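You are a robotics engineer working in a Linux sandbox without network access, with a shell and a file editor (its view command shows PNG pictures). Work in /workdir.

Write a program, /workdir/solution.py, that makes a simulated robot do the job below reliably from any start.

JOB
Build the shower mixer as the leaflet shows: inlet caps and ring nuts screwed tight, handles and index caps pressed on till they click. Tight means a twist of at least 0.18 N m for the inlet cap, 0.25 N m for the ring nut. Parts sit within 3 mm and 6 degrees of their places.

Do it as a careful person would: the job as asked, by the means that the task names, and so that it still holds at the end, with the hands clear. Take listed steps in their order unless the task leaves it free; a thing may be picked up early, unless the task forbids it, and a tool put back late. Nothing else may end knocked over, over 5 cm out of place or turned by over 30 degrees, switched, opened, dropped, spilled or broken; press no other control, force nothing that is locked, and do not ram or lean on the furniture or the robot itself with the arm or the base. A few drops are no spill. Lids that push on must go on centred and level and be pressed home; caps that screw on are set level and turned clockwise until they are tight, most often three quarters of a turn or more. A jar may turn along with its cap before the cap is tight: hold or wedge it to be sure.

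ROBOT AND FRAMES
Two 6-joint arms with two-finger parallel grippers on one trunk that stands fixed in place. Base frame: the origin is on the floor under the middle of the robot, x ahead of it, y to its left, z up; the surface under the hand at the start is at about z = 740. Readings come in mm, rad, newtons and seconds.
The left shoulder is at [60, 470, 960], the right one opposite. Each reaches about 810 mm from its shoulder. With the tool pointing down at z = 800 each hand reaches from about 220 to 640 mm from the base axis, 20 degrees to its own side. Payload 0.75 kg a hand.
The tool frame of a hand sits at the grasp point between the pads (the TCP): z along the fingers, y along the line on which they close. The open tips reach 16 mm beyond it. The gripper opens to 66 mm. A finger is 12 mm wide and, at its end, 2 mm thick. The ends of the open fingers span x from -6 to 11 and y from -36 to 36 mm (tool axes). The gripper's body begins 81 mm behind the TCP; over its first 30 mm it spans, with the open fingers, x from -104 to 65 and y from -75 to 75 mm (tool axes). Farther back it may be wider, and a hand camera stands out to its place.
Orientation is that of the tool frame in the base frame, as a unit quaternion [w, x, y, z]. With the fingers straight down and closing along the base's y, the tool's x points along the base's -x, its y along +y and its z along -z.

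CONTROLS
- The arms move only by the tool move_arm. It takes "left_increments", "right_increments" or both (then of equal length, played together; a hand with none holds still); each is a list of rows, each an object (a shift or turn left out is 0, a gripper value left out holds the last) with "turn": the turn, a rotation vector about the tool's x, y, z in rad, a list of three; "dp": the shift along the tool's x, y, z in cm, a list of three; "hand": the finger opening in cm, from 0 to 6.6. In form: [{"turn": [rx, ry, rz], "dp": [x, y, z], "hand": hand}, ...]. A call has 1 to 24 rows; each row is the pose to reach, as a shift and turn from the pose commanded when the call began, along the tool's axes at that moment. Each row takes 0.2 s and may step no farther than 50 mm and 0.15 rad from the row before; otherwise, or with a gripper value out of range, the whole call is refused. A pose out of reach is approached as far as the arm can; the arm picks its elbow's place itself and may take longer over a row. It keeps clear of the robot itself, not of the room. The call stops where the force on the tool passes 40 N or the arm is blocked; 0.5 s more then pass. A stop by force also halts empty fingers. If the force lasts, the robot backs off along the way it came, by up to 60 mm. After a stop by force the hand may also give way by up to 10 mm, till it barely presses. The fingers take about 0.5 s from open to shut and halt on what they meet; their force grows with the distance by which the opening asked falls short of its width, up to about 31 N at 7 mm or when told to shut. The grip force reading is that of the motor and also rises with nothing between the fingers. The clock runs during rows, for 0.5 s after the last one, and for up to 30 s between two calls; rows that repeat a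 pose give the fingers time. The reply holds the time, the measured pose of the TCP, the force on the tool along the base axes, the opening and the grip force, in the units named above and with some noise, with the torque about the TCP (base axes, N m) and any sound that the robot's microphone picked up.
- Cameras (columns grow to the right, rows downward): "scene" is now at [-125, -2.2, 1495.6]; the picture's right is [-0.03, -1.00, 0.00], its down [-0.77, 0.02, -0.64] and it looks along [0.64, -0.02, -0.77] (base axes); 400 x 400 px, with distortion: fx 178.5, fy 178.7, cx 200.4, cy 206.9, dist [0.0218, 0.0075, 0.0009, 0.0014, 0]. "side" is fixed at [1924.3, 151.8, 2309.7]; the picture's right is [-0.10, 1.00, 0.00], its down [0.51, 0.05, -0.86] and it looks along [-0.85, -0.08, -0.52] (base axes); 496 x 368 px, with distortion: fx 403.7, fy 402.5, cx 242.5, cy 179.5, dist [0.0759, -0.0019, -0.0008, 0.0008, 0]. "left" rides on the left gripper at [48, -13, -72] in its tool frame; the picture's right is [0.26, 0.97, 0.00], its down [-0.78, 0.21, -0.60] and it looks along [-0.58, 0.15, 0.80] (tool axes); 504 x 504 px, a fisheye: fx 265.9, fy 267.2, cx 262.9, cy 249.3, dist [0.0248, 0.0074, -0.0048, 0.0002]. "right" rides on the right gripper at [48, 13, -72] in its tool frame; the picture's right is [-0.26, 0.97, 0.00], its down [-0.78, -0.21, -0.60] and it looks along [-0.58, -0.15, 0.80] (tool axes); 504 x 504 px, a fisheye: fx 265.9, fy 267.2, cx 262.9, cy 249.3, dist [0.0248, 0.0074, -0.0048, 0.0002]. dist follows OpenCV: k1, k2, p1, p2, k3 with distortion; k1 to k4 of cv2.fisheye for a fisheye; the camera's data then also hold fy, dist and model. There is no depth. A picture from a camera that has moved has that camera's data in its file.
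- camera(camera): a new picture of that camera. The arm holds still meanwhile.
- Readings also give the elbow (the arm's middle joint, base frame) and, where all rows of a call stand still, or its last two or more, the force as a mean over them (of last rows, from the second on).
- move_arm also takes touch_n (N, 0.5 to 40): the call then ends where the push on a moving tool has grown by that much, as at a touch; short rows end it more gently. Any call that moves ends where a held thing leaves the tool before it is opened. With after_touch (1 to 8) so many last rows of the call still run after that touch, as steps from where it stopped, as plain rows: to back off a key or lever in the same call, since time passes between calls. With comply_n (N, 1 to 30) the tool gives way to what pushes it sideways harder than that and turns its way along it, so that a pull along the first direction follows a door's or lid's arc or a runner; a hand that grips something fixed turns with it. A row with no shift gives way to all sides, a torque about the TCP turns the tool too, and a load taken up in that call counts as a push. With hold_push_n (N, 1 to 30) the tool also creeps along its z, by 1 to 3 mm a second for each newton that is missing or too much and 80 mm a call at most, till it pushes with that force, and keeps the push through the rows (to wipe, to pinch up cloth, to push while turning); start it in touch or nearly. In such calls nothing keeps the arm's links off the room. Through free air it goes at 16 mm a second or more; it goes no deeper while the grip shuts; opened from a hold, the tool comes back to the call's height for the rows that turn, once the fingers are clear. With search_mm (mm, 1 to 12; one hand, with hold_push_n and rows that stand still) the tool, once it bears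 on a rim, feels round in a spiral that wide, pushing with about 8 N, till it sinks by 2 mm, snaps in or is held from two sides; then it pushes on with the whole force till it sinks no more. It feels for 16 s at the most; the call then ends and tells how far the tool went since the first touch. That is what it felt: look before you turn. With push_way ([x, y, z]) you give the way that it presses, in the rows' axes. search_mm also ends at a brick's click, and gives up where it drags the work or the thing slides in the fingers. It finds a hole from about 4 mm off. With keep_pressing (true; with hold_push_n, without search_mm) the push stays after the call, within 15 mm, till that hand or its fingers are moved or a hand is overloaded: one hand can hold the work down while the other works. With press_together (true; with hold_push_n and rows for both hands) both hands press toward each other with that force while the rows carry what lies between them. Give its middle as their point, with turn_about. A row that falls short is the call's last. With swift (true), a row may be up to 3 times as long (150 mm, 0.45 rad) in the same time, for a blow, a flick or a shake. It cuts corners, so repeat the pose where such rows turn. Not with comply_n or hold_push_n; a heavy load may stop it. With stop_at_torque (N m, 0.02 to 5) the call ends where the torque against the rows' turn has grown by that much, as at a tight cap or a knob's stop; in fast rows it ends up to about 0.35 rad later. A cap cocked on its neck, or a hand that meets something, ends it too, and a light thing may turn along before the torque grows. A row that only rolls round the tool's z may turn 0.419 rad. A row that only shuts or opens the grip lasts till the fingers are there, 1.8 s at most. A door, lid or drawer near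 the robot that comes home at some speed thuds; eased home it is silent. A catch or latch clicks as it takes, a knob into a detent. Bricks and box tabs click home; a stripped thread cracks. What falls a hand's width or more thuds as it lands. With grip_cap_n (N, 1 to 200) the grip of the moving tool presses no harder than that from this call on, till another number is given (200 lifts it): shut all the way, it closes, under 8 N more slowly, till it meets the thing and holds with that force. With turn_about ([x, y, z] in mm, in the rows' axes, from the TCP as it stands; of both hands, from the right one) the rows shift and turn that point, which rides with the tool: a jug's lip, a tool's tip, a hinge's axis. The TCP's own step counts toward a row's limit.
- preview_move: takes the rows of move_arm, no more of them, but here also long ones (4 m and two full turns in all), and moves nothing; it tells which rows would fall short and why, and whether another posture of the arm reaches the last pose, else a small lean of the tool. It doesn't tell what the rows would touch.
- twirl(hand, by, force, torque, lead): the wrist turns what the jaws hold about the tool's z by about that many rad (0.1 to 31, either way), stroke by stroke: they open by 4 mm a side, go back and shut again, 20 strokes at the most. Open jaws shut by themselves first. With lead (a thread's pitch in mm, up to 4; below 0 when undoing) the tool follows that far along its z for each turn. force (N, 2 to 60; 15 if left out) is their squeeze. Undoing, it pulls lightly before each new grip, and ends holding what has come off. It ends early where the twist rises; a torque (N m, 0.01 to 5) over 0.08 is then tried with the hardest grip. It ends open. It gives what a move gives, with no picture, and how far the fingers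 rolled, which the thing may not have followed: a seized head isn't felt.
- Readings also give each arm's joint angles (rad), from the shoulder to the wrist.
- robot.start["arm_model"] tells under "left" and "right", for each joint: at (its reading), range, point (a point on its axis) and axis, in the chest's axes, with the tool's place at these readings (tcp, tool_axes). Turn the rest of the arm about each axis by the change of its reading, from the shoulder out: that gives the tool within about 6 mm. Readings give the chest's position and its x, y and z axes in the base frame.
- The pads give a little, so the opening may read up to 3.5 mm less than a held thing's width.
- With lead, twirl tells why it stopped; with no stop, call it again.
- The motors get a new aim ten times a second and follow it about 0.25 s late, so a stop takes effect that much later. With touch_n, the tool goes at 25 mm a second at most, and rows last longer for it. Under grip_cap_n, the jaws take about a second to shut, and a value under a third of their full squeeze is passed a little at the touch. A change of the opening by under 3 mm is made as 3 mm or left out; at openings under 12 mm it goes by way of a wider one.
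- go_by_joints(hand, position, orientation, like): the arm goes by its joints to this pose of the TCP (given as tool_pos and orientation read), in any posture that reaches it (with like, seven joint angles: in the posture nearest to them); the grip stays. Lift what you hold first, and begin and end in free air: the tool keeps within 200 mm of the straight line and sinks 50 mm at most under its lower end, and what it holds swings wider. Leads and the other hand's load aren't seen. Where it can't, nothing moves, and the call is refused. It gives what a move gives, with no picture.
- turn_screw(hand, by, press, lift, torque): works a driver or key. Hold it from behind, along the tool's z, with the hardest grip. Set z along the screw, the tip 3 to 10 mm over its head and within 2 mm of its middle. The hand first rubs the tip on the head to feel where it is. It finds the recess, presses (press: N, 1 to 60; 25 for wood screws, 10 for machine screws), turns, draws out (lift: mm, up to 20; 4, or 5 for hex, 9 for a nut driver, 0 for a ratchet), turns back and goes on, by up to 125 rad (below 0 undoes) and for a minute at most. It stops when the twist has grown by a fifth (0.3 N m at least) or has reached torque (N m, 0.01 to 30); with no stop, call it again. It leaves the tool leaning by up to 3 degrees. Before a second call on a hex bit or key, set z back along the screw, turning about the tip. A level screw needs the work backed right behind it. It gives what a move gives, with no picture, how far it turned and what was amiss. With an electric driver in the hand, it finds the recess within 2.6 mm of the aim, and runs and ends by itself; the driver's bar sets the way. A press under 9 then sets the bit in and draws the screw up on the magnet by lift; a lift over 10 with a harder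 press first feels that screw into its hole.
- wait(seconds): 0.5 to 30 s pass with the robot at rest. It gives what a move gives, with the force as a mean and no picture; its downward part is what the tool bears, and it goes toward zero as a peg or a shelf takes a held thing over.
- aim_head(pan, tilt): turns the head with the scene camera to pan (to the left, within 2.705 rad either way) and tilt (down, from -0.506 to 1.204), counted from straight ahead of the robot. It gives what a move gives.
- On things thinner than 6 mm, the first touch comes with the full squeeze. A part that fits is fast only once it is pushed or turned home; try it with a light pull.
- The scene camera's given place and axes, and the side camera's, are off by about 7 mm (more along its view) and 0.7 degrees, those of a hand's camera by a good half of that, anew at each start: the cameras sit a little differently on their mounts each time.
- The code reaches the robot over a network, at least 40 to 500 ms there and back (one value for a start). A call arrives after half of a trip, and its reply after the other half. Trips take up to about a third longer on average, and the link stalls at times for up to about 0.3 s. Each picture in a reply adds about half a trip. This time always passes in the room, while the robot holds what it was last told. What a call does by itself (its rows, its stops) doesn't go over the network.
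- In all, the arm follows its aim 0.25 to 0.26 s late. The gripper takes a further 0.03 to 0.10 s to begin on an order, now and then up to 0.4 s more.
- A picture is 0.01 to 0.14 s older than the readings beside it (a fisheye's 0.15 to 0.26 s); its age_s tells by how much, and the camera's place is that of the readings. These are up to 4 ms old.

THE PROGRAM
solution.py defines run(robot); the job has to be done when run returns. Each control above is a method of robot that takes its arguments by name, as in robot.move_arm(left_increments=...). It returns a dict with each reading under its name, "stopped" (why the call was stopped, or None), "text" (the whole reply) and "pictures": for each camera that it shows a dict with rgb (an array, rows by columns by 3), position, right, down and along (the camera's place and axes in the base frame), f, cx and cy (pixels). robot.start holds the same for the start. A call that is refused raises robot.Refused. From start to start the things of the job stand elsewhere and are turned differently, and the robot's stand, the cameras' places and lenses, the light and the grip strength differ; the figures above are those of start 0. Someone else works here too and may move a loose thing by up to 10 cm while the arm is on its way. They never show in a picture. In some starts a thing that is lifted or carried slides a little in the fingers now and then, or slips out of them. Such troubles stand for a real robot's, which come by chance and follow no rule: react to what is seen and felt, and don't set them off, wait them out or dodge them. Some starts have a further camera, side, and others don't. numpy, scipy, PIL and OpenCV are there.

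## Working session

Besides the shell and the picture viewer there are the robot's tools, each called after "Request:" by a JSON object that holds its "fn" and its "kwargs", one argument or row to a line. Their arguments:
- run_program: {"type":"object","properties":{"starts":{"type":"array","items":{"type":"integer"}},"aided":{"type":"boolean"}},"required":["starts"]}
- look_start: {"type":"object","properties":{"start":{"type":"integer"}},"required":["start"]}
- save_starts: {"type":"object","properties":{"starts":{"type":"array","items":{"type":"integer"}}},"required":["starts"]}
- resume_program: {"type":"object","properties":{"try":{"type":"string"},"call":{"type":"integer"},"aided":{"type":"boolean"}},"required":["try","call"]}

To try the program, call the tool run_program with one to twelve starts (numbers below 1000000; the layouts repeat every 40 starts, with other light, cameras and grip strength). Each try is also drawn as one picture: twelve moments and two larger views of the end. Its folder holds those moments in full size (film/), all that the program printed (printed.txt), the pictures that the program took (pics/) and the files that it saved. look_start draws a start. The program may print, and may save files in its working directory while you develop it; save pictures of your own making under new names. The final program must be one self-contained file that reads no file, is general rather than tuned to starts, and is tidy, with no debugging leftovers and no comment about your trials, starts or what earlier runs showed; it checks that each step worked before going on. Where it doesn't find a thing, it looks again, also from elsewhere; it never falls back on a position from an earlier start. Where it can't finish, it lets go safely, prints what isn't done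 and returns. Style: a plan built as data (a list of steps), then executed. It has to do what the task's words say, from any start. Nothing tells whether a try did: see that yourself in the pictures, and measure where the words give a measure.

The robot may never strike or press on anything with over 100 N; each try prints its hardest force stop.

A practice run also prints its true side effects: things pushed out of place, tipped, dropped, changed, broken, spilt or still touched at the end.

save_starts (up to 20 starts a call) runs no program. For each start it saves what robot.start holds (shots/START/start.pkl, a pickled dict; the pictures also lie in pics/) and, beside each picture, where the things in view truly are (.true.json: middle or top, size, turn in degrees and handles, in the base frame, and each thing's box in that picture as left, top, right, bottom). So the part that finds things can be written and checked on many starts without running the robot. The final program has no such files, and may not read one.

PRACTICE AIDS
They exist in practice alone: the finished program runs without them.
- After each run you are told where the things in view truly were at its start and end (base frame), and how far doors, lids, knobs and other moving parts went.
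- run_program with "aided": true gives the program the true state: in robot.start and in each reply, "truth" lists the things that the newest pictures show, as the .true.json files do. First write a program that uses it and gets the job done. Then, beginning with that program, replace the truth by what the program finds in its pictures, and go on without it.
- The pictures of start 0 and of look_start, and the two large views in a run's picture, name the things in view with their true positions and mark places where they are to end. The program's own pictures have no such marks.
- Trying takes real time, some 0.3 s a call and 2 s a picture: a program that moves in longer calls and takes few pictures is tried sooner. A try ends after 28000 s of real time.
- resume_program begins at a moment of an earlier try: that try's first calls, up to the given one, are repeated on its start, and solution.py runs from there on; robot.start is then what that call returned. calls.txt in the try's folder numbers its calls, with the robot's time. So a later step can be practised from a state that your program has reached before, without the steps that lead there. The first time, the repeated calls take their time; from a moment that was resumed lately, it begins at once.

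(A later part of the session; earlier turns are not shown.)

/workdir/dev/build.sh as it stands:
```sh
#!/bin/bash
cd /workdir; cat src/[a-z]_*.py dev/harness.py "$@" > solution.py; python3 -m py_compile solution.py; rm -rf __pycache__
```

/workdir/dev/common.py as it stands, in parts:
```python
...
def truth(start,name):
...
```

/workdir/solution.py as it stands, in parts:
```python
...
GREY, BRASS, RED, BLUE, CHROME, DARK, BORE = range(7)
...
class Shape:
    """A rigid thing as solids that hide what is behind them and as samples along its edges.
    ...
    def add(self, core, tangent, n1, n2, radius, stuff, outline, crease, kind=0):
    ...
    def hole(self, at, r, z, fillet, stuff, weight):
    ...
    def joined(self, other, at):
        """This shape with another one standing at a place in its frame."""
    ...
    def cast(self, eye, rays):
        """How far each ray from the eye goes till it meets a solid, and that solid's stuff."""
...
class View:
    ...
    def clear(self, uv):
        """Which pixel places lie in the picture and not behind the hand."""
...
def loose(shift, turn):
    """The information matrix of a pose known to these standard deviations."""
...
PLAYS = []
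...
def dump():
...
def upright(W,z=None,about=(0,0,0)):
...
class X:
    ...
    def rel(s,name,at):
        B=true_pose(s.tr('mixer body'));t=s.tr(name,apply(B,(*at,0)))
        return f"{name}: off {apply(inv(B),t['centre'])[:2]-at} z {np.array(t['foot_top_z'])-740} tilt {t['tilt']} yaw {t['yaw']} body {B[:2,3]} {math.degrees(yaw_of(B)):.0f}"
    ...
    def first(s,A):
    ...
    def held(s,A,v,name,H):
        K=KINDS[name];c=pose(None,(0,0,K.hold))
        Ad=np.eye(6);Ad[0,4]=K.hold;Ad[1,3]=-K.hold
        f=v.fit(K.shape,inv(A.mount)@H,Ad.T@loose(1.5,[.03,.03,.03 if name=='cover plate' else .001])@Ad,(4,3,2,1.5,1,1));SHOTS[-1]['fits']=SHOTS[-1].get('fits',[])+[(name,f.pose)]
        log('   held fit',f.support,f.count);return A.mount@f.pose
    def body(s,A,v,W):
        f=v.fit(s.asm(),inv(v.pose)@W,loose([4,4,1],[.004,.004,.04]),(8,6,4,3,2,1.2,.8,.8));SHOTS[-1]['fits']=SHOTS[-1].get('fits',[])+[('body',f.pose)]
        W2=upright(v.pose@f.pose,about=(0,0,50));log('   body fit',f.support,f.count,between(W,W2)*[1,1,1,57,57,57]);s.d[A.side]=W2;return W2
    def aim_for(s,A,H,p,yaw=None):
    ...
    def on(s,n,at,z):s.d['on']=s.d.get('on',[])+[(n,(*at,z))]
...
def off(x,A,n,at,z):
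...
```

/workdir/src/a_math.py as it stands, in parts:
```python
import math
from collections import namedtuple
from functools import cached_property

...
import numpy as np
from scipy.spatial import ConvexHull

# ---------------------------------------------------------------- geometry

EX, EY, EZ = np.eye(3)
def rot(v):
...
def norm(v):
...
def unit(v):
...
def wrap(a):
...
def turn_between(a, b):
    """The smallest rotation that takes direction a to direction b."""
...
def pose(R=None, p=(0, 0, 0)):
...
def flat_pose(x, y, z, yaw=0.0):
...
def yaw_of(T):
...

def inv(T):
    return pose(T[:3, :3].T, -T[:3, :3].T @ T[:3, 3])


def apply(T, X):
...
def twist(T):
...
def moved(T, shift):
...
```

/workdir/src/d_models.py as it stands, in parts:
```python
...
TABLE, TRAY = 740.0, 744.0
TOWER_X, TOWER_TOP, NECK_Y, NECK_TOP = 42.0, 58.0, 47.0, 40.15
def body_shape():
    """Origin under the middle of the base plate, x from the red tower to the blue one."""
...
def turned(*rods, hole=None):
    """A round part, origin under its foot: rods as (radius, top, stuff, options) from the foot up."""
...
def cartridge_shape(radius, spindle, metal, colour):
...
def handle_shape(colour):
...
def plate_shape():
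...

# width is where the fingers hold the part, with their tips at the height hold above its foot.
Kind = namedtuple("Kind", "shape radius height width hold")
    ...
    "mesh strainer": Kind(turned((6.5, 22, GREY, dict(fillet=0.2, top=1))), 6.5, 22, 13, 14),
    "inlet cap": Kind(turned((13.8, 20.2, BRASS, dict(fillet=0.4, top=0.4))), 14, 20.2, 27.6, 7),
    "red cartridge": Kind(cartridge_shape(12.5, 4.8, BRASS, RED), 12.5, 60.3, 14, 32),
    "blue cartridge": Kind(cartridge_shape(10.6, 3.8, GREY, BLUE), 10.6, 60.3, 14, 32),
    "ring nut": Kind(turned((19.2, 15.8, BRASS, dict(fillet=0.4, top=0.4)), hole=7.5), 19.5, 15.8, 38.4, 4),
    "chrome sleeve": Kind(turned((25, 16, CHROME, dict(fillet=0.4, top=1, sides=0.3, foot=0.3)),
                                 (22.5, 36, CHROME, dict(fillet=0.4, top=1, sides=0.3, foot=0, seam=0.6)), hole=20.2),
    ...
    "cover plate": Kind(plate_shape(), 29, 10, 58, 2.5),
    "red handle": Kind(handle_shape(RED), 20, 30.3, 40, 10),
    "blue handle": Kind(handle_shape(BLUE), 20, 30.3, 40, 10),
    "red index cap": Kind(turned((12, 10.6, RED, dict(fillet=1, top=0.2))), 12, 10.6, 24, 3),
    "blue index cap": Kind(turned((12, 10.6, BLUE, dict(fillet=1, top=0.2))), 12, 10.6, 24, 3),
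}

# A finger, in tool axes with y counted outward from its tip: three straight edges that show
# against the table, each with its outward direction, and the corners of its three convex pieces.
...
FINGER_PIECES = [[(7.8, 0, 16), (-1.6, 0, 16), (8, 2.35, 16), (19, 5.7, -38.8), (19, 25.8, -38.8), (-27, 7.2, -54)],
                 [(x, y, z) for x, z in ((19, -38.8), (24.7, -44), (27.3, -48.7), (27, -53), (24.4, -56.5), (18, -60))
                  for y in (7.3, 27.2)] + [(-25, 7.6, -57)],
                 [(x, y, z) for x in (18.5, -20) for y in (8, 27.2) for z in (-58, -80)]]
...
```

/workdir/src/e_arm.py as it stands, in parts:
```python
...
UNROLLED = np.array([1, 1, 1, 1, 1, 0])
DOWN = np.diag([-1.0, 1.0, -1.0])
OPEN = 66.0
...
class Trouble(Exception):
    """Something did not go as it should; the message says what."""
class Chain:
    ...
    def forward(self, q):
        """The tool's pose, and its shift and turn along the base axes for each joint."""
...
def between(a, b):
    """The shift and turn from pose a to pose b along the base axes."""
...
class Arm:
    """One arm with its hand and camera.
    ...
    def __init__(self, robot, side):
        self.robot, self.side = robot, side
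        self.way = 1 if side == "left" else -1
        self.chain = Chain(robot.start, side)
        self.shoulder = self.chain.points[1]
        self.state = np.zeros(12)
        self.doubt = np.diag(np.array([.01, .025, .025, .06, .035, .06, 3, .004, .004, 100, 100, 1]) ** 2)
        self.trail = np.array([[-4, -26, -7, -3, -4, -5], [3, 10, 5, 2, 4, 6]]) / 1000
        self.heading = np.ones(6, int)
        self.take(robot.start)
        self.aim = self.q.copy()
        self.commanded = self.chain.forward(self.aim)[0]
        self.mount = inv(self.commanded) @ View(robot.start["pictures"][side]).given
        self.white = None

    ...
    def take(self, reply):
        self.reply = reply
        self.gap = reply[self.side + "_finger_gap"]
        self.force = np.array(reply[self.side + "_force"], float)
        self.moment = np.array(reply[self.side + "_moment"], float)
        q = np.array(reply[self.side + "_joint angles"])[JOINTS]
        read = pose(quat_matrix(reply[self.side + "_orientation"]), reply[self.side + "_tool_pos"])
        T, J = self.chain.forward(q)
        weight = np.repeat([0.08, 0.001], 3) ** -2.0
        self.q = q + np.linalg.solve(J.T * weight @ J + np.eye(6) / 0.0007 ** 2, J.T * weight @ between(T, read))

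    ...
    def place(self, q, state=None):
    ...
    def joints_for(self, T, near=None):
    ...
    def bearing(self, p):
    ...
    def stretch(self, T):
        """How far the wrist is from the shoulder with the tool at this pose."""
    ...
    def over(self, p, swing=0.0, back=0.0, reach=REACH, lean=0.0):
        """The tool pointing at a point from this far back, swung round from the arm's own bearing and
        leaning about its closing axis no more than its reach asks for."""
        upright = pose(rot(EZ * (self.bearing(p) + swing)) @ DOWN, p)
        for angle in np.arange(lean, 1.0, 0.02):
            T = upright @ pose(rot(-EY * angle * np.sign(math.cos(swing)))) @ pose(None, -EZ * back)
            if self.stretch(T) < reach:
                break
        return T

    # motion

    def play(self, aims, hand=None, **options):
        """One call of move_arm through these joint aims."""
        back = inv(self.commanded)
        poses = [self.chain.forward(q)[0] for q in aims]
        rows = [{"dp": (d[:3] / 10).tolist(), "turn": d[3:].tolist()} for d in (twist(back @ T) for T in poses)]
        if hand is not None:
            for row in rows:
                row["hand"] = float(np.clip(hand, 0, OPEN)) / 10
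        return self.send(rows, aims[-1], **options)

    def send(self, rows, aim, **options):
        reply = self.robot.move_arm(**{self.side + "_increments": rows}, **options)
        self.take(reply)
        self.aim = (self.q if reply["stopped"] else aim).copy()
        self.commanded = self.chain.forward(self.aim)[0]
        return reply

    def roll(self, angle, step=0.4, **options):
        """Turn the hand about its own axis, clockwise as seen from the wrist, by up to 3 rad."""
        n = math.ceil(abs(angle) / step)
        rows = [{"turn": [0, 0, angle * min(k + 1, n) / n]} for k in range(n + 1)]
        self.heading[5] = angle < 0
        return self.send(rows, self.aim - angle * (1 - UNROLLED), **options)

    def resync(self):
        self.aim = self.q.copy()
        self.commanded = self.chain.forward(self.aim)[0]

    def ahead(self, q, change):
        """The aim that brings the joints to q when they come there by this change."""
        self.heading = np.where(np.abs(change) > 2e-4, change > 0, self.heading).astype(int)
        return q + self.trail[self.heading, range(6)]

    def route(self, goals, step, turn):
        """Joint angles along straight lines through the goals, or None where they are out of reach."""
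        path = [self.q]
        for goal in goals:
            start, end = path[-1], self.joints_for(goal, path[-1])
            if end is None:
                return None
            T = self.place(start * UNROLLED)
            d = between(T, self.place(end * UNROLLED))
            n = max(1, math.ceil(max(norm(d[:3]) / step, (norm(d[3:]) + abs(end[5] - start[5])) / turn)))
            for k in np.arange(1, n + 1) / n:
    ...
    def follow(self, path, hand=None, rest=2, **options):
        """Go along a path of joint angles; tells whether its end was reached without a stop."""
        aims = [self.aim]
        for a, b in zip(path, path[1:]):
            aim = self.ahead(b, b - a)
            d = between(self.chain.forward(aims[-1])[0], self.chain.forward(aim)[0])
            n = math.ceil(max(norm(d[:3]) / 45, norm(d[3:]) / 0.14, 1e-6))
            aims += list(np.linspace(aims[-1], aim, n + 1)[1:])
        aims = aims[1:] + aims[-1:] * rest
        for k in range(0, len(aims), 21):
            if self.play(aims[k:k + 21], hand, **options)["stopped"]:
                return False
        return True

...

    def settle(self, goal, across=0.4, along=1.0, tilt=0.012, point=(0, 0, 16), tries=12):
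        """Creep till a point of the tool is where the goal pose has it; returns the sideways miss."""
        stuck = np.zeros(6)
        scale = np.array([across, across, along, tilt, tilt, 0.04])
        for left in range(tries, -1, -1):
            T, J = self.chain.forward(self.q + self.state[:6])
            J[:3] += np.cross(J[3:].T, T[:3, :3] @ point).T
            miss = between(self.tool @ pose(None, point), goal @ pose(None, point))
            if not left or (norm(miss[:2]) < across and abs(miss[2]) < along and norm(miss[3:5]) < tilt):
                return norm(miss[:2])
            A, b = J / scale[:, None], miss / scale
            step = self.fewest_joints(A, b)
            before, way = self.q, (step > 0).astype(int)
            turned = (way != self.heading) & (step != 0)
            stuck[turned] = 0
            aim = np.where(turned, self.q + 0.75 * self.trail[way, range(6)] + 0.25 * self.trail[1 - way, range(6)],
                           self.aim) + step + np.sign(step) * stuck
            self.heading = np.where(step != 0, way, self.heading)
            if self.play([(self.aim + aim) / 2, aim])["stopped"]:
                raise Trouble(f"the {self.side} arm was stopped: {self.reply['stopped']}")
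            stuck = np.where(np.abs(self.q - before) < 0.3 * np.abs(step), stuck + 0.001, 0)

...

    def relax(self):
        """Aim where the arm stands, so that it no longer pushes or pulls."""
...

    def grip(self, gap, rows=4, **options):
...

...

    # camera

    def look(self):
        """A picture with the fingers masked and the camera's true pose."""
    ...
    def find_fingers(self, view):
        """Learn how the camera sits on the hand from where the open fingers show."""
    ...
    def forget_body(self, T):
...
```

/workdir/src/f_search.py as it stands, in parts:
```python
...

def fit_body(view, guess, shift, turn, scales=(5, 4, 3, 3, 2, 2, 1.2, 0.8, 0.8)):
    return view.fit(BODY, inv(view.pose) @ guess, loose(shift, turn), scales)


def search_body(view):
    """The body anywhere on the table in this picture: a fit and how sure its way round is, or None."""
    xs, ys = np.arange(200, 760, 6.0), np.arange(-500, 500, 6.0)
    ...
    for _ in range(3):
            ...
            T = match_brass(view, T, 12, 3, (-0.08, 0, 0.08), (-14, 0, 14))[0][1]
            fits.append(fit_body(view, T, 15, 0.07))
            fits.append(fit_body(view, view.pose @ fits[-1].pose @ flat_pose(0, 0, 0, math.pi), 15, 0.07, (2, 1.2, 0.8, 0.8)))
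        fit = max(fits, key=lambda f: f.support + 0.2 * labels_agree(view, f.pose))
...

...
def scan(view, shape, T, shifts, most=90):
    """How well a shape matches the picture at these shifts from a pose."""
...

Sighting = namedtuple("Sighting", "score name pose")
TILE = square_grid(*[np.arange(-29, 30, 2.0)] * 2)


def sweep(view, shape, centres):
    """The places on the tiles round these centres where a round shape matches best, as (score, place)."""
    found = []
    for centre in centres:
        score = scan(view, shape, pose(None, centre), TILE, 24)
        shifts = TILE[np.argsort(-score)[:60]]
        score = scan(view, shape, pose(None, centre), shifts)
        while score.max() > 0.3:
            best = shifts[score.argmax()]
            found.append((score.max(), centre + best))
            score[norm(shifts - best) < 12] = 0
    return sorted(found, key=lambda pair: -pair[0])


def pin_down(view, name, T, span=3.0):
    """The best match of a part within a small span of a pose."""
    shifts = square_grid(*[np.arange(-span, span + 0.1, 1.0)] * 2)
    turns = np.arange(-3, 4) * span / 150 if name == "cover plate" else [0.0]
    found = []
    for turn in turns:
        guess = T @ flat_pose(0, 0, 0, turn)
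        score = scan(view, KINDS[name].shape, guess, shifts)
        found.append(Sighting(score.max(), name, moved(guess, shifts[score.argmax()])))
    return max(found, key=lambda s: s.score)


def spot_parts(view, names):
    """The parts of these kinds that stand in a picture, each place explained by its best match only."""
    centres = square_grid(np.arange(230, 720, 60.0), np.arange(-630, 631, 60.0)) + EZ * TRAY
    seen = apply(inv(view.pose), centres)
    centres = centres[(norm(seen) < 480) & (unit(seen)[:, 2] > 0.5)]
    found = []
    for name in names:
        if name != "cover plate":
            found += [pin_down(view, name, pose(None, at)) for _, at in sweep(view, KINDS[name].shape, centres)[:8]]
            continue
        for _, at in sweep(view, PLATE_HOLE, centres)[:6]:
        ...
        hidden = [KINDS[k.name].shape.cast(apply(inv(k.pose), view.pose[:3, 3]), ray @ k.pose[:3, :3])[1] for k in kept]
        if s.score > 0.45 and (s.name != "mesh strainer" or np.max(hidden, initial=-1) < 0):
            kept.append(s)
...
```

```bash
cd /workdir; python3 - <<'E'
p='src/e_arm.py';s=open(p).read()
s=s.replace('''        self.heading = np.ones(6, int)
        self.take(robot.start)''','''        self.heading = np.ones(6, int)
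        self.clicked = self.adrift = False
        self.take(robot.start)''')
s=s.replace('''        self.reply = reply
''','''        self.stopped = reply.get("stopped")
        self.clicked |= bool(re.search("heard:.*(snap|click)", reply.get("text", "")))
''')
a=s.index("    # motion\n");b=s.index("    def ahead(")
s=s[:a]+'''    # motion

    def play(self, aims, hand=None, **options):
        """One call of move_arm through these joint aims; hand is one opening or one for each aim."""
        back = inv(self.commanded)
        poses = [self.chain.forward(q)[0] for q in aims]
        rows = [{"dp": (d[:3] / 10).tolist(), "turn": d[3:].tolist()} for d in (twist(back @ T) for T in poses)]
        if hand is not None:
            for row, gap in zip(rows, np.broadcast_to(hand, len(rows))):
                row["hand"] = float(np.clip(gap, 0, OPEN)) / 10
        return self.send(rows, aims[-1], **options)

    def send(self, rows, aim, **options):
        self.take(self.robot.move_arm(**{self.side + "_increments": rows}, **options))
        self.adrift |= bool(self.stopped)
        self.aim = (self.q if self.stopped else aim).copy()
        self.commanded = self.chain.forward(self.aim)[0]
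        return not self.stopped

    def roll_to(self, angle):
        """Turn the last joint alone to an angle."""
        while abs(angle - self.aim[5]) > 0.01:
            by = np.clip(angle - self.aim[5], -2.9, 2.9)
            n = math.ceil(abs(by) / 0.4)
            self.heading[5] = by > 0
            if not self.send([{"turn": [0, 0, -by * (k + 1) / n]} for k in range(n)], self.aim + by * (1 - UNROLLED)):
                raise Trouble(f"the {self.side} wrist was stopped: {self.stopped}")

    def resync(self):
        """A stop leaves the commanded pose unknown; a move by joints, in free air, makes it known again."""
        if self.adrift:
            aim = self.q + self.trail.mean(0)
            T = self.chain.forward(aim)[0]
            self.take(self.robot.go_by_joints(hand=self.side, position=T[:3, 3].tolist(), like=np.insert(aim, 2, 0).tolist(),
                                              orientation=Rotation.from_matrix(T[:3, :3]).as_quat()[[3, 0, 1, 2]].tolist()))
            self.aim, self.commanded, self.adrift = aim, T, bool(self.stopped)

'''+s[b:]
a=s.index("        for k in range(0, len(aims), 21):");b=s.index("    def settle(")
s=s[:a]+'''        calls = np.array_split(aims, math.ceil(len(aims) / 22))
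        return all(self.play(rows, hand, **options) for rows in calls)

    def push(self, *goals, step=3.0, turn=0.12, hand=None):
        """Move through the goals in straight lines; the tool may bear on something."""
        path = self.route(goals, step, turn)
        if path is None:
            raise Trouble(f"the {self.side} arm cannot reach {goals[-1][:3, 3].round()}")
        if not self.follow(path, hand):
            raise Trouble(f"the {self.side} arm was stopped: {self.stopped}")
        return path

    def go(self, *goals, step=25.0, hand=None):
        """Move through free air, and learn on the way how far the joints trail."""
        path = self.push(*goals, step=step, hand=hand)
        if not self.adrift:
            for j in np.flatnonzero((self.q - path[max(len(path) - 3, 0)]) * (2 * self.heading - 1) > 0.004):
                now = self.trail[self.heading[j], j]
                self.trail[self.heading[j], j] += np.clip(0.35 * (self.aim[j] - self.q[j] - now), -0.004, 0.004)

'''+s[b:]
s=s.replace("def settle(self, goal, across=0.4, along=1.0, tilt=0.012, point=(0, 0, 16), tries=12):","def settle(self, goal, across=0.9, along=1.2, tilt=0.02, spin=0.06, point=(0, 0, 16), tries=12):")
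s=s.replace("tilt, tilt, 0.04])","tilt, tilt, spin])").replace("if not left or (norm(miss[:2]) < across and abs(miss[2]) < along and norm(miss[3:5]) < tilt):\n                return norm(miss[:2])",
"""worst = max(norm(miss[:2]) / across, abs(miss[2]) / along, norm(miss[3:5]) / tilt, abs(miss[5]) / spin)
            if worst < 1 + 0.1 * max(0, tries - left - 4) or not left:
                log('      settle', tries - left, miss[:3], miss[3:] * 1000)  # DEV
                return miss""").replace("is where the goal pose has it; returns the sideways miss.","is where the goal pose has it; returns what is left over.")
s=s.replace('''            if self.play([(self.aim + aim) / 2, aim])["stopped"]:
                raise Trouble(f"the {self.side} arm was stopped: {self.reply['stopped']}")''','''            if not self.play([(self.aim + aim) / 2, aim]):
                raise Trouble(f"the {self.side} arm was stopped: {self.stopped}")''')
a=s.index("    def relax(");b=s.index("    # camera")
s=s[:a]+'''    def shut(self):
        self.play([self.aim] * 4, 0)

    def release(self, gap):
        """Stop pushing or pulling, then open the fingers."""
        easy = self.q + self.trail.mean(0)
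        self.play(list(np.linspace(self.aim, easy, 4)[1:]))
        self.play([self.aim] * 2, gap)

'''+s[b:]
open(p,'w').write(s)
p='src/a_math.py';s=open(p).read()
s=s.replace("import math\n","import math\nimport re\n").replace("from scipy.spatial import ConvexHull\n","from scipy.spatial import ConvexHull\nfrom scipy.spatial.transform import Rotation\n")
s=s.replace('''def inv(T):''','''def upright(T, about=(0, 0, 0)):
    """A pose stood straight up, with one of its points kept in place."""
    R = rot(EZ * yaw_of(T))
    return pose(R, apply(T, about) - R @ about)


def inv(T):''')
open(p,'w').write(s)

p='src/f_search.py';s=open(p).read()
a=s.index("Sighting = ")
s=s[:a]+'''Sighting = namedtuple("Sighting", "score name pose")
TILE = square_grid(*[np.arange(-29, 30, 2.0)] * 2)


def sweep(view, shape, poses):
    """Where a shape matches best on the tiles round these poses, as (score, pose), best first."""
    found = []
    for T in poses:
        shifts = TILE[np.argsort(-scan(view, shape, T, TILE, 24))[:60]]
        score = scan(view, shape, T, shifts)
        while score.max() > 0.3:
            best = shifts[score.argmax()]
            found.append((score.max(), moved(T, best)))
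            score[norm(shifts - best) < 12] = 0
    return sorted(found, key=lambda pair: -pair[0])


def pin_down(view, name, T, span=3):
    """The best match of a part within a small span of a pose."""
    shifts = square_grid(*[np.arange(-span, span + 1.0)] * 2)
    found = []
    for turn in np.arange(-3, 4) * 0.015 if name == PLATE else [0.0]:
        guess = T @ flat_pose(0, 0, 0, turn)
        score = scan(view, KINDS[name].shape, guess, shifts)
        found.append(Sighting(score.max(), name, moved(guess, shifts[score.argmax()])))
    return max(found, key=lambda s: s.score)


def spot_parts(view, names):
    """The parts of these kinds that stand in a picture, each place explained by its best match only."""
    centres = square_grid(np.arange(230, 720, 60.0), np.arange(-630, 631, 60.0)) + EZ * (TRAY - 1)
    seen = apply(inv(view.pose), centres)
    tiles = [pose(None, c) for c in centres[(norm(seen) < 2 * (view.pose[2, 3] - TABLE)) & (unit(seen)[:, 2] > 0.5)]]
    found = []
    for name in names:
        shape = KINDS[name].shape
        if name != PLATE:
            found += [pin_down(view, name, T) for _, T in sweep(view, shape, tiles)[:8]]
            continue
        for _, T in sweep(view, PLATE_HOLE, tiles)[:6]:
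            ways = [T @ flat_pose(0, 0, 0, yaw) @ flat_pose(TOWER_X, 0, 0) for yaw in np.arange(0, 6.28, 0.04)]
            found.append(pin_down(view, name, max(ways, key=lambda P: scan(view, shape, P, np.zeros((1, 3)))[0])))
    kept = []
    for s in apart([s for s in found if s.score > 0.45]):
        eye = view.pose[:3, 3]
        rays = unit(apply(s.pose, square_grid([-4, 4], [-4, 4]) + EZ * 15) - eye)
        covered = any(KINDS[k.name].shape.cast(apply(inv(k.pose), eye), rays @ k.pose[:3, :3])[1].max() >= 0 for k in kept)
        if s.name != "mesh strainer" or not covered:
            kept.append(s)
    return kept


def footprint(sighting):
    """Discs that cover a part as seen from above, as rows of x, y and radius."""
    along = (-47, 0, 47) if sighting.name == PLATE else (0,)
    return np.array([(*apply(sighting.pose, (x, 0, 0))[:2], KINDS[sighting.name].radius) for x in along])


def apart(sightings):
    """The sightings, best first, without those that stand where a better one does."""
    kept = []
    for s in sorted(sightings, key=lambda s: -s.score * KINDS[s.name].rank):
        a = footprint(s)[:, None]
        if not any((norm(a[..., :2] - b[:, :2]) < a[..., 2] + b[:, 2] - 2).any() for b in map(footprint, kept)):
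            kept.append(s)
    return kept


def fit_held(view, mount, name, held):
    """The pose in the hand of a part that was last known at held, and may have slid or swung since."""
    kind = KINDS[name]
    lever = np.eye(6)
    lever[0, 4], lever[1, 3] = kind.hold, -kind.hold
    prior = lever.T @ loose(1.5, [0.03, 0.03, 0.03 if name == PLATE else 0.001]) @ lever
    tool, pivot = view.pose @ inv(mount), pose(None, apply(held, (0, 0, kind.hold + 3)))
    shifts = square_grid(np.arange(-6, 6.1, 0.75), np.arange(-6, 10.1, 0.75))[:, [0, 2, 1]]
    found = []
    for pitch in np.arange(-6, 7) * 0.06:
        guess = pivot @ pose(rot(EY * pitch)) @ inv(pivot) @ held
        score = scan(view, kind.shape, tool @ guess, shifts @ tool[:3, :3].T)
        found.append((score.max(), moved(guess, shifts[score.argmax()])))
    guesses = [guess for _, guess in sorted(found, key=lambda pair: -pair[0])[:3]]
    stayed = view.fit(kind.shape, inv(mount) @ held, prior, (4, 3, 2, 1.5, 1, 1))
    slid = max((view.fit(kind.shape, inv(mount) @ guess, prior, (2, 1.5, 1, 1)) for guess in guesses), key=lambda f: f.support)
    return slid if slid.support > 1.25 * stayed.support else stayed
'''
s=s.replace("def fit_body(view, guess, shift, turn, scales=(5, 4, 3, 3, 2, 2, 1.2, 0.8, 0.8)):\n    return view.fit(BODY, inv(view.pose) @ guess, loose(shift, turn), scales)\n\n\n","")
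s=s.replace("fits.append(fit_body(view, T, 15, 0.07))","fits.append(view.fit(BODY, inv(view.pose) @ T, loose(15, 0.07), (5, 4, 3, 3, 2, 2, 1.2, 0.8, 0.8)))")
s=s.replace("fits.append(fit_body(view, view.pose @ fits[-1].pose @ flat_pose(0, 0, 0, math.pi), 15, 0.07, (2, 1.2, 0.8, 0.8)))","fits.append(view.fit(BODY, fits[-1].pose @ flat_pose(0, 0, 0, math.pi), loose(15, 0.07), (2, 1.2, 0.8, 0.8)))")
s=s.replace("The body anywhere on the table in this picture: a fit and how sure its way round is, or None.","A fit of the bare body anywhere on the table in this picture, or None.")
open(p,'w').write(s)

p='src/d_models.py';s=open(p).read()
a=s.index("# width is where");b=s.index("# A finger, in tool")
s=s[:a]+'''def hole_shape():
    s = Shape()
    s.hole((0, 0), 23.2, 10, 0, CHROME, 1.0)
    return s


BODY, PLATE_HOLE = body_shape(), hole_shape()
STRAINER = turned((6.5, 22, GREY, dict(fillet=0.2, top=1)))
CAP = turned((13.8, 20.2, BRASS, dict(fillet=0.4, top=0.4)))
NUT = turned((19.2, 15.8, BRASS, dict(fillet=0.4, top=0.4)), hole=7.5)
SLEEVE = turned((25, 16, CHROME, dict(fillet=0.4, top=1, sides=0.3, foot=0.3)),
                (22.5, 36, CHROME, dict(fillet=0.4, top=1, sides=0.3, foot=0, seam=0.6)), hole=20.2)
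PLATE = "cover plate"

# The fingers hold a part where it is width wide, with their tips at the height hold above its foot.
# rank weighs its match against that of other kinds at the same place.
Kind = namedtuple("Kind", "shape radius height width hold rank side")
KINDS = {
    "mesh strainer": Kind(STRAINER, 6.5, 22, 13, 14.5, 0.6, "left"),
    "inlet cap": Kind(CAP, 14, 20.2, 27.6, 7, 1, "left"),
    "red cartridge": Kind(cartridge_shape(12.5, 4.8, BRASS, RED), 12.5, 60.3, 14, 34.5, 1.35, "left"),
    "blue cartridge": Kind(cartridge_shape(10.6, 3.8, GREY, BLUE), 10.6, 60.3, 14, 34.5, 1.35, "left"),
    "ring nut": Kind(NUT, 19.5, 15.8, 38.4, 5.5, 1.1, "left"),
    "chrome sleeve": Kind(SLEEVE, 25, 36, 45, 22, 1, "right"),
    PLATE: Kind(plate_shape(), 29, 10, 58, 3, 1.1, "right"),
    "red handle": Kind(handle_shape(RED), 20, 30.3, 40, 10, 1.1, "right"),
    "blue handle": Kind(handle_shape(BLUE), 20, 30.3, 40, 10, 1.1, "right"),
    "red index cap": Kind(turned((12, 10.6, RED, dict(fillet=1, top=0.2))), 12, 10.6, 24, 3.5, 1, "right"),
    "blue index cap": Kind(turned((12, 10.6, BLUE, dict(fillet=1, top=0.2))), 12, 10.6, 24, 3.5, 1, "right"),
}

# How a part goes on: the heights of its foot where it meets the rim, where it comes to rest and where
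# it is home; the radius of the fit; the tilt with which it is set on and how far it then slides toward
# its low side (pegs) or away from it (sockets); the twist that makes it tight.
Join = namedtuple("Join", "rim rest home radius tilt slide twist", defaults=[0.0])
JOINS = {
    "mesh strainer": Join(NECK_TOP, 28, 28, 6.5, 0.14, 2.5),
    "inlet cap": Join(NECK_TOP, 37, 33, 10, 0.12, -2.5, 0.18),
    "red cartridge": Join(TOWER_TOP, 30, 30, 12.5, 0.11, 2.5),
    "blue cartridge": Join(TOWER_TOP, 30, 30, 10.6, 0.11, 2.5),
    "ring nut": Join(TOWER_TOP, 51, 47, 16.5, 0.07, -1.5, 0.25),
    "chrome sleeve": Join(63, 36.5, 36.5, 20, 0.09, -2.5),
    PLATE: Join(72.5, 52.5, 52.5, 23, 0.08, -2.5),
    "red handle": Join(90.3, 74.5, 73.5, 4.5, 0.14, -2),
    "blue handle": Join(90.3, 74.5, 73.5, 4.5, 0.14, -2),
    "red index cap": Join(103.8, 100, 99, 8, 0.12, -2),
    "blue index cap": Join(103.8, 100, 99, 8, 0.12, -2),
}

'''+s[b:]
s=s.rstrip('\n')+'''


def finger_clearance(T, gap, sightings):
    """How near the fingers, opened to a gap at a pose, come to any of these parts."""
    tip, root = np.array(FINGER_PIECES[0]).reshape(2, 3, 3)
    points = np.vstack([np.linspace(a, b, 12) for a in tip for b in root] + FINGER_PIECES[1:]) + EY * gap / 2
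    points = apply(T, np.vstack([points, points * [1, -1, 1]]))
    nearest = 50.0
    for s in sightings:
        low = points[points[:, 2] < s.pose[2, 3] + KINDS[s.name].height + 6]
        for *centre, radius in footprint(s):
            nearest = (norm(low[:, :2] - centre) - radius).min(initial=nearest)
    return nearest
'''
open(p,'w').write(s)
E
cat > src/g_job.py <<'E'


# ---------------------------------------------------------------- the job

WORK_SPOT = np.array([303.0, 18.0, TABLE])
SPARE_SPOTS = {"left": np.array([320.0, 240.0, TABLE]), "right": np.array([315.0, -215.0, TABLE])}
LOOKOUTS = [(540, 300, 0.1), (690, 290, 0.4), (600, 450, 0.2), (570, 120, 0.2), (360, 270, 0), (350, 50, 0)]
TRAVEL = TABLE + 125
TIPS = np.array([3.1, 0.0, 16.0])


def direction(heading):
    return np.array([math.cos(heading), math.sin(heading), 0.0])


def carrying(held, foot, heading, lean=(0, 0, 0)):
    """The tool's pose that holds a part with its foot at a point, upright but for a lean."""
    R = rot(EZ * heading) @ DOWN
    R = rot(lean) @ turn_between(R @ held[:3, 2], EZ) @ R
    return pose(R, foot - R @ held[:3, 3])


def heading_for(held, heading, yaw):
    """The tool's heading nearest to this one at which a held part's x axis lies along a yaw."""
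    return heading + wrap(2 * (yaw - yaw_of(carrying(held, np.zeros(3), heading) @ held))) / 2


class Job:
    """What is known of the mixer and its parts, and the skills that build it.

    Each arm keeps its own idea of where the body stands, as its own camera shows it."""

    def __init__(self, robot):
        self.arms = {side: Arm(robot, side) for side in ("left", "right")}
        self.body = {}
        self.built = []
        self.parts = {side: [] for side in self.arms}
        self.surveyed = set()
        self.load = None

    @property
    def assembly(self):
        shape = BODY
        for step in self.built:
            shape = shape.joined(KINDS[step.part].shape, np.array([*step.at, JOINS[step.part].home]))
        return shape

    @property
    def top(self):
        return max([TOWER_TOP] + [JOINS[step.part].home + KINDS[step.part].height for step in self.built])

    # getting about

    def hanging(self, arm):
        """How far the fingertips, or what they hold, reach below the tool's point."""
        return 18.0 if self.load is None else max(18.0, -(arm.tool[:3, :3] @ self.load[1][:3, 3])[2] + 5)

    def rise(self, arm, height=TRAVEL, step=25.0):
        """Straight up till everything in the hand is above a height."""
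        up = height + self.hanging(arm) - arm.tool[2, 3]
        if up > 4:
            arm.go(moved(arm.tool, EZ * min(up, 12)), moved(arm.tool, EZ * up), step=step)
        arm.resync()

    def travel(self, arm, goal, hand=None):
        """Up, across and down to a pose; near goals are approached directly."""
        if norm((goal - arm.tool)[:2, 3]) < 25:
            return arm.go(goal, hand=hand)
        level = TRAVEL + self.hanging(arm)
        arm.go(*(moved(T, EZ * (level - T[2, 3])) for T in (arm.tool, goal) if T[2, 3] < level), goal, hand=hand, step=35)

    def park(self, arm):
        self.travel(arm, pose(DOWN, (300, arm.way * 340, 960)), OPEN)

    def take_turn(self, side):
        """The arm of this side, with the other one out of its way."""
        for arm in self.arms.values():
            if arm.side != side and norm(arm.tool[:3, 3] - (300, arm.way * 340, 960)) > 40:
                self.park(arm)
        return self.arms[side]

    # the body

    def find_body(self, arm):
        """Look for the bare body from one place after another."""
        for x, y, heading in ((380, 110, -0.6), (470, 130, -0.5), (400, 30, -0.9), (310, 90, -0.9), (430, 220, -0.2)):
            self.travel(arm, pose(rot(EZ * arm.way * heading) @ DOWN, (x, arm.way * y, 930)), OPEN)
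            view = arm.look()
            fit = search_body(view) if arm.white is not None or arm.find_fingers(view) else None
            if fit:
                return upright(view.pose @ fit.pose)
        raise Trouble("the mixer body is nowhere to be seen")

    def calibrate(self, arm, body):
        """Look at the bare body from several sides to learn how far the arm's readings are off."""
        arm.forget_body(body)
        good = 0
        for swing, back, lean in [(0, 130, 0), (1.1, 120, 0), (0.3, 100, 0.35), (-1.1, 120, 0.1), (-0.3, 90, 0)] * 3:
            p = np.r_[body[:2, 3], TABLE + 35]
            near = arm.stretch(arm.over(p, 0, back, math.inf)) < 590
            self.travel(arm, arm.over(p, swing * (1 if near else 0.6), back, 575, lean))
            view = arm.look()
            fit = search_body(view)
            if fit is None:
                body = self.find_body(arm)
                continue
            if arm.calibrate(view, fit) > 40:
                arm.forget_body(view.pose @ fit.pose)
            else:
                good += 1
            body = upright(view.pose @ fit.pose)
            if good == 5:
                log(arm.side, 'cal', fit.support, body[:3, 3], np.degrees(arm.state[:6]))  # DEV
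                self.body[arm.side] = body
                return body
        raise Trouble(f"the {arm.side} hand's pictures of the body do not agree")

    def drag_body(self, arm, body, x):
        """Pull the body toward the work spot by the wall of the tower at x; returns its new pose."""
        top = apply(body, (x, 0, TOWER_TOP))
        grasp, wall = arm.over(top, 0, 0, 570), 14.6 if x < 0 else 13.6
        wall = min((wall * way * grasp[:3, 1] for way in (-1, 1)),
                   key=lambda w: abs(np.cross(top + w - body[:3, 3], WORK_SPOT - body[:3, 3])[2]))
        inward = grasp[:3, 0] * [1, 1, 0] * 4.5 * math.hypot(*grasp[:2, 2])
        grasp = pose(grasp[:3, :3], top + wall - EZ * 9 - inward) @ pose(None, -TIPS)
        self.travel(arm, moved(grasp, EZ * 40), 22)
        view = arm.look()
        fit = search_body(view)
        shift = apply(view.pose @ fit.pose, (x, 0, TOWER_TOP)) - top if fit else np.full(3, math.inf)
        if norm(shift) < 15:
            grasp = moved(grasp, shift)
            arm.go(moved(grasp, EZ * 14))
            arm.settle(moved(grasp, EZ * 14), 1.2, 2, tries=8)
            arm.push(grasp, step=6)
            if between(arm.tool, grasp)[2] > -6:
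                arm.shut()
                way = (WORK_SPOT - body[:3, 3]) * [1, 1, 0]
                if arm.gap < 12:
                    arm.push(*(moved(grasp, way * [k, k * k, 0] + unit(way) * 24) for k in (0.5, 1)), step=12)
            arm.release(18)
            self.rise(arm, TABLE + 80, 8)
        self.travel(arm, arm.over(WORK_SPOT + EZ * 35, 0, 130, 575), OPEN)
        view = arm.look()
        fit = search_body(view)
        return upright(view.pose @ fit.pose) if fit else self.find_body(arm)

    def draw_near(self, step, attempt):
        """Bring the body to where both hands can work on it straight from above."""
        arm = self.take_turn("left")
        body = self.find_body(arm)
        if body[1, 3] < -10:
            arm = self.take_turn("right")
            body = self.find_body(arm)
        body = self.calibrate(arm, body)
        for _ in range(4):
            log('body at', body[:3, 3], truth_of('mixer body'))  # DEV
            if norm((WORK_SPOT - body[:3, 3])[:2]) < 24:
                break
            x = min((-TOWER_X, TOWER_X), key=lambda x: norm(apply(body, (x, 0, 0)) - arm.shoulder))
            body = self.drag_body(arm, body, x)
        if norm((WORK_SPOT - body[:3, 3])[:2]) > 40:
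            raise Trouble("the mixer body does not come within reach")
        for side in sorted(self.arms, key=lambda side: side != arm.side):
            other = self.take_turn(side)
            self.calibrate(other, body if other is arm else self.find_body(other))

    def track_body(self, arm, view):
        """Bring this arm's idea of the body's pose up to date; tells whether the picture shows it."""
        shape, body = self.assembly, self.body[arm.side]
        prior = loose([4, 4, 1], [0.004, 0.004, 0.04])
        fit = view.fit(shape, inv(view.pose) @ body, prior, (8, 6, 4, 3, 2, 1.2, 0.8, 0.8))
        log('      body fit', fit.support, fit.count, between(body, view.pose @ fit.pose)[[0, 1, 2, 5]] * [1, 1, 1, 57]); show('body', shape, fit)  # DEV
        if fit.support < 0.3:
            fit = max([fit] + refits(view, shape, body, [0.0], 0.2), key=lambda f: f.support)
            log('      body refit', fit.support, fit.count, between(body, view.pose @ fit.pose)[[0, 1, 2, 5]] * [1, 1, 1, 57])  # DEV
        if fit.support > 0.27:
            self.body[arm.side] = upright(view.pose @ fit.pose, (0, 0, 50))
        return fit.support > 0.27

    def regain_body(self, arm):
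        """Look from farther off for a body that is no longer where it was."""
        body = self.body[arm.side]
        for swing in (0, 0.6, -0.6):
            self.travel(arm, arm.over(body[:3, 3] + EZ * 35, swing, 170, 575))
            view = arm.look()
            fit = max(refits(view, self.assembly, body, np.arange(-90, 91, 60.0), 0.6), key=lambda f: f.support, default=None)
            if fit and fit.support > 0.33:
                self.body[arm.side] = upright(view.pose @ fit.pose)
                return
        raise Trouble("the mixer body is nowhere to be seen")

    # finding and taking parts

    def survey(self, arm):
        """Note the loose parts that the hand's camera shows."""
        view = arm.look()
        wanted = {step.part for step in PLAN[1:] if step not in self.built and KINDS[step.part].side == arm.side}
        seen = [s for s in spot_parts(view, sorted(wanted))
                if (np.abs(apply(inv(self.body[arm.side]), s.pose[:3, 3])[:2]) > (92, 70)).any()]
        log('      sees', *(f"{s.name} {s.score:.2f} {s.pose[:2, 3].round()}" for s in seen if s.score > 0.6))  # DEV
        self.parts[arm.side] = apart(seen + [s._replace(score=0.95 * s.score) for s in self.parts[arm.side]])
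        return view, seen

    def look_out(self, arm, x, y, lean):
        self.travel(arm, arm.over(np.array([x, arm.way * y, TABLE]), 0, 170, 540, lean), OPEN)
        self.survey(arm)

    def examine(self, arm, sighting):
        """A close look at a sighted part: the picture and the part as it shows there, or None."""
        name, at = sighting.name, sighting.pose[:3, 3]
        goal = arm.over(at + EZ * KINDS[name].height, 0, 80 if name == PLATE else 55, lean=0.15)
        self.travel(arm, moved(goal, EZ * max(0, TRAY + 90 - goal[2, 3])), OPEN)
        self.parts[arm.side] = [s for s in self.parts[arm.side] if norm(s.pose[:3, 3] - at) > 20]
        view, seen = self.survey(arm)
        for s in seen:
            if s.name == name and norm(s.pose[:3, 3] - at) < 30 and s.score * max(1, KINDS[name].rank) > 0.65:
                return view, s
        self.parts[arm.side] = [s for s in self.parts[arm.side] if s.name != name or norm(s.pose[:3, 3] - at) > 30]
        return None

    def locate(self, arm, name):
        """Find a part of this kind and hover over it: the picture and the sighting."""
        if arm.side not in self.surveyed:
            self.surveyed.add(arm.side)
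            for spot in LOOKOUTS[:2]:
                self.look_out(arm, *spot)
        for spot in LOOKOUTS + [None]:
            for _ in range(2):
                likely = [s for s in self.parts[arm.side] if s.name == name and s.score * max(1, KINDS[name].rank) > 0.6]
                found = self.examine(arm, likely[0]) if likely else None
                if found:
                    return found
            if spot:
                self.look_out(arm, *spot)
        raise Trouble(f"no {name} is to be seen")

    def plan_grasp(self, arm, name, part, attempt, by_web):
        """The tool's pose and opening for taking a part: clear of its neighbours, leaning where the reach asks."""
        kind = KINDS[name]
        point = part[:3, 3] + EZ * (kind.hold + 1.5 * by_web)
        if name == PLATE:
            swing = wrap(2 * (yaw_of(part) + by_web * math.pi / 2 - arm.bearing(point))) / 2
            return arm.over(point, swing, 0, 575 if by_web else math.inf) @ pose(None, -TIPS), 53 if by_web else OPEN
        gap = min(OPEN, max(kind.width + 15, 2 * kind.radius + 8))
        others = [s for s in self.parts[arm.side] if norm(s.pose[:3, 3] - part[:3, 3]) > 15 and s.score * KINDS[s.name].rank > 0.48]
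        options = []
        for swing in np.arange(-1.2, 1.3, 0.2):
            T = arm.over(point, swing, 0, lean=0.12 if arm.side == "left" else 0.2) @ pose(None, -TIPS)
            if arm.joints_for(T) is not None:
                crowding = max(0, 7 - finger_clearance(T, gap, others))
                options.append((crowding + abs(swing - (0, 0.8, -0.8)[attempt % 3]) + 10 * (1 + T[2, 2]), T))
        if not options:
            raise Trouble(f"the {name} is out of reach")
        return min(options, key=lambda pair: pair[0])[1], gap

    def grasp(self, arm, name, view, part, attempt=0, by_web=False):
        """Take the part that this picture shows near a pose, lift it and check that it is held."""
        kind = KINDS[name]
        prior = loose([4, 4, 2.5], [0.003, 0.003, 0.04 if name == PLATE else 0.001])
        fit = view.fit(kind.shape, inv(view.pose) @ part, prior, (2, 1.5, 1, 1))
        part = upright(view.pose @ fit.pose)
        log('   part fit', fit.support, part[:3, 3]); show(name, kind.shape, fit)  # DEV
        grasp, gap = self.plan_grasp(arm, name, part, attempt, by_web)
        above = EZ * (kind.height - kind.hold + 12)
        arm.go(moved(grasp, above + EZ * 12), moved(grasp, above), step=15, hand=gap)
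        view = arm.look()
        prior = np.linalg.inv(np.linalg.inv(fit.info + prior) + np.linalg.inv(loose([1.5, 1.5, 0.5], 0.003)))
        fit = view.fit(kind.shape, inv(view.pose) @ part, prior, (5, 3, 2, 1.5, 1, 1))
        log('   part fit', fit.support, (view.pose @ fit.pose - part)[:3, 3], 'lean', math.acos(-grasp[2, 2]), 'swing', wrap(yaw_of(grasp) - math.pi - arm.bearing(grasp[:3, 3]))); show(name, kind.shape, fit)  # DEV
        if fit.support < 0.3:
            raise Trouble(f"the {name} is no longer where it was")
        now = upright(view.pose @ fit.pose)
        grasp = now @ inv(part) @ grasp
        spin = 0.02 if name == PLATE else 0.08
        arm.settle(moved(grasp, above), 1.5 if name == PLATE else 2.5, 4, 0.03, spin, tries=6)
        arm.push(moved(grasp, EZ * 1.5), step=6)
        if between(arm.tool, grasp)[2] < -6:
            raise Trouble(f"the fingers do not get down beside the {name}")
        arm.settle(grasp, 1.2, 1.0, 0.025, spin, tries=10)
        held = inv(arm.tool) @ now
        held[1, 3] = 0
        arm.shut()
        self.parts[arm.side] = [s for s in self.parts[arm.side] if norm(s.pose[:3, 3] - now[:3, 3]) > 20]
        log('   gap', arm.gap)  # DEV
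        if not (36 < arm.gap < 48 if by_web else -3.5 < arm.gap - kind.width < 2):
            raise Trouble(f"the fingers did not close on the {name}")
        self.load = name, held, arm.gap
        self.rise(arm, step=20)
        return self.check_hold(arm)

    def check_hold(self, arm):
        """A picture that confirms the part in the hand and tells how it sits there now."""
        name, held, gap = self.load
        if arm.gap < gap - 8:
            self.load = None
            raise Trouble(f"the {name} has slipped out of the fingers")
        view = arm.look()
        fit = fit_held(view, arm.mount, name, held)
        log('      held fit', fit.support, fit.count, twist(inv(held) @ arm.mount @ fit.pose) * [1, 1, 1, 57, 57, 57], arm.gap); show(name, KINDS[name].shape, fit)  # DEV
        if fit.support < 0.22:
            raise Trouble(f"the {name} does not sit in the fingers as it should")
        self.load = name, arm.mount @ fit.pose, gap
        view.in_front = [(KINDS[name].shape, fit.pose)]
        return view

    def set_down(self, arm):
        """Stand the part in the hand on a free spot of the table and let go of it."""
        name, held, gap = self.load
        spot = SPARE_SPOTS[arm.side]
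        heading = heading_for(held, arm.bearing(spot), math.pi / 2) if name == PLATE else arm.bearing(spot)
        self.travel(arm, carrying(held, spot + EZ * 15, heading))
        self.lower(arm, lambda z: carrying(held, spot + EZ * z, heading), spot, 5, -1)
        self.parts[arm.side].insert(0, Sighting(1.0, name, upright(arm.tool @ held)))
        self.let_go(arm)

    def let_go(self, arm):
        name, held, gap = self.load
        self.load = None
        arm.release(gap + 14)
        self.rise(arm, (arm.tool @ held)[2, 3] + KINDS[name].height + 8, 8)

    def fetch(self, arm, name, attempt):
        """Take a part from wherever it stands. The plate is too far off to be held across its width
        at once: it is first brought near by the web between its holes."""
        view, sighting = self.locate(arm, name)
        if name == PLATE and norm(sighting.pose[:3, 3] - SPARE_SPOTS[arm.side]) > 60:
            self.grasp(arm, name, view, sighting.pose, by_web=True)
            self.set_down(arm)
            view, sighting = self.locate(arm, name)
        self.grasp(arm, name, view, sighting.pose, attempt)

    # putting parts on

    def lower(self, arm, at, origin, z, goal):
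        """Let the held part down in stages, through the poses at(z), till it is at the goal or stays
        behind; heights count from origin. Returns the height that it got to."""
        while True:
            z = max(z - 6, goal - 6)
            arm.push(at(z), turn=0.05)
            reached = (arm.tool @ self.load[1])[2, 3] - origin[2]
            log('      lower', z, (arm.tool @ self.load[1])[:3, 3] - origin, arm.force)  # DEV
            if reached < goal + 1 or reached > z + 6 or z <= goal - 6:
                return reached

    def aim_at(self, arm, step, z):
        """The point at a height over a step's place, and the heading of the tool that brings the part there."""
        body = self.body[arm.side]
        point = apply(body, (*step.at, z))
        heading = arm.bearing(point)
        return point, heading_for(self.load[1], heading, yaw_of(body)) if step.part == PLATE else heading

    def line_up(self, arm, step):
        """Bring the held part over its place, looking at both from two heights."""
        rim = JOINS[step.part].rim
        for z in (max(rim + 16, self.top + 8), rim + 8):
            for _ in range(3):
                self.travel(arm, carrying(self.load[1], *self.aim_at(arm, step, z)))
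                before = self.body[arm.side]
                if not self.track_body(arm, self.check_hold(arm)):
                    self.regain_body(arm)
                elif norm(apply(before, (*step.at, 0)) - apply(self.body[arm.side], (*step.at, 0))) < 8:
                    break
            else:
                raise Trouble("the mixer body does not show clearly")

    def mate(self, arm, step, attempt):
        """Set the part on tilted, slide it till its low edge catches, right it and let it down.
        Tells whether it went on."""
        join, held = JOINS[step.part], self.load[1]
        rim, heading = self.aim_at(arm, step, join.rim)
        low = -direction(heading)
        if step.part == PLATE:
            low = np.cross(EZ, low)
            low *= np.sign(low @ (arm.shoulder - rim))
        axis = np.cross(EZ, low)
        aim, slide = rim + axis * (0, 0, 1, -1, 0)[attempt], join.slide * (1 + 0.15 * attempt)

        def at(z, along=0.0, tilt=0.0):
            return carrying(held, aim + EZ * z + low * along, heading, axis * tilt)

        start = at(join.radius * join.tilt + 2.5, -slide, join.tilt)
        arm.go(moved(start, EZ * 3), start, step=3)
        arm.settle(start, 0.9, 1.5, 0.02, 0.008 if step.part == PLATE else 0.08, held[:3, 3])
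        arm.push(at(-2.5, -slide, join.tilt), at(-6, slide, join.tilt), step=1.3)
        log('   mate', (arm.tool @ held)[:3, 3] - rim, arm.force)  # DEV
        arm.push(at(-8, np.sign(slide)), step=1.5, turn=0.025)
        depth, rest = (arm.tool @ held)[2, 3] - rim[2], join.rest - join.rim
        log('   mate', (arm.tool @ held)[:3, 3] - rim, arm.force)  # DEV
        if rest + 1 < depth < -1:
            depth = self.lower(arm, at, rim, -8, rest)
        if depth < max(rest + 1.5, rest / 2):
            return True
        peek(arm, step)  # DEV
        arm.push(at(10), step=4)
        return False

    def height_of(self, arm, step):
        """Look at a step's place: the height at which its part sits there, or None if it does not show."""
        kind, join = KINDS[step.part], JOINS[step.part]
        for _ in range(2):
            point = apply(self.body[arm.side], (*step.at, max(self.top, join.rim + kind.height) + 10))
            self.travel(arm, arm.over(point, 0, 16, lean=0.15), OPEN)
            view = arm.look()
            view.in_front = [(kind.shape, inv(view.pose) @ self.body[arm.side] @ flat_pose(*step.at, join.rest))]
            if self.track_body(arm, view):
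                break
            self.regain_body(arm)
        view.in_front = [(self.assembly, inv(view.pose) @ self.body[arm.side])] if step.part != PLATE else []
        prior = loose([0.5, 0.5, 3], [0.01, 0.01, 0.003])
        fits = [view.fit(kind.shape, inv(view.pose) @ self.body[arm.side] @ flat_pose(*step.at, z), prior, (3, 2, 1.2, 1))
                for z in np.arange(join.home, join.rim + 3, 3)]
        fit = max(fits, key=lambda f: f.support * math.sqrt(f.count))
        z = (inv(self.body[arm.side]) @ view.pose @ fit.pose)[2, 3]
        log('   height', z, fit.support, fit.count, [round(f.support, 2) for f in fits], relation(step)); show(step.part, kind.shape, fit)  # DEV
        return z if fit.support > 0.25 else None

    def put_on(self, step, attempt):
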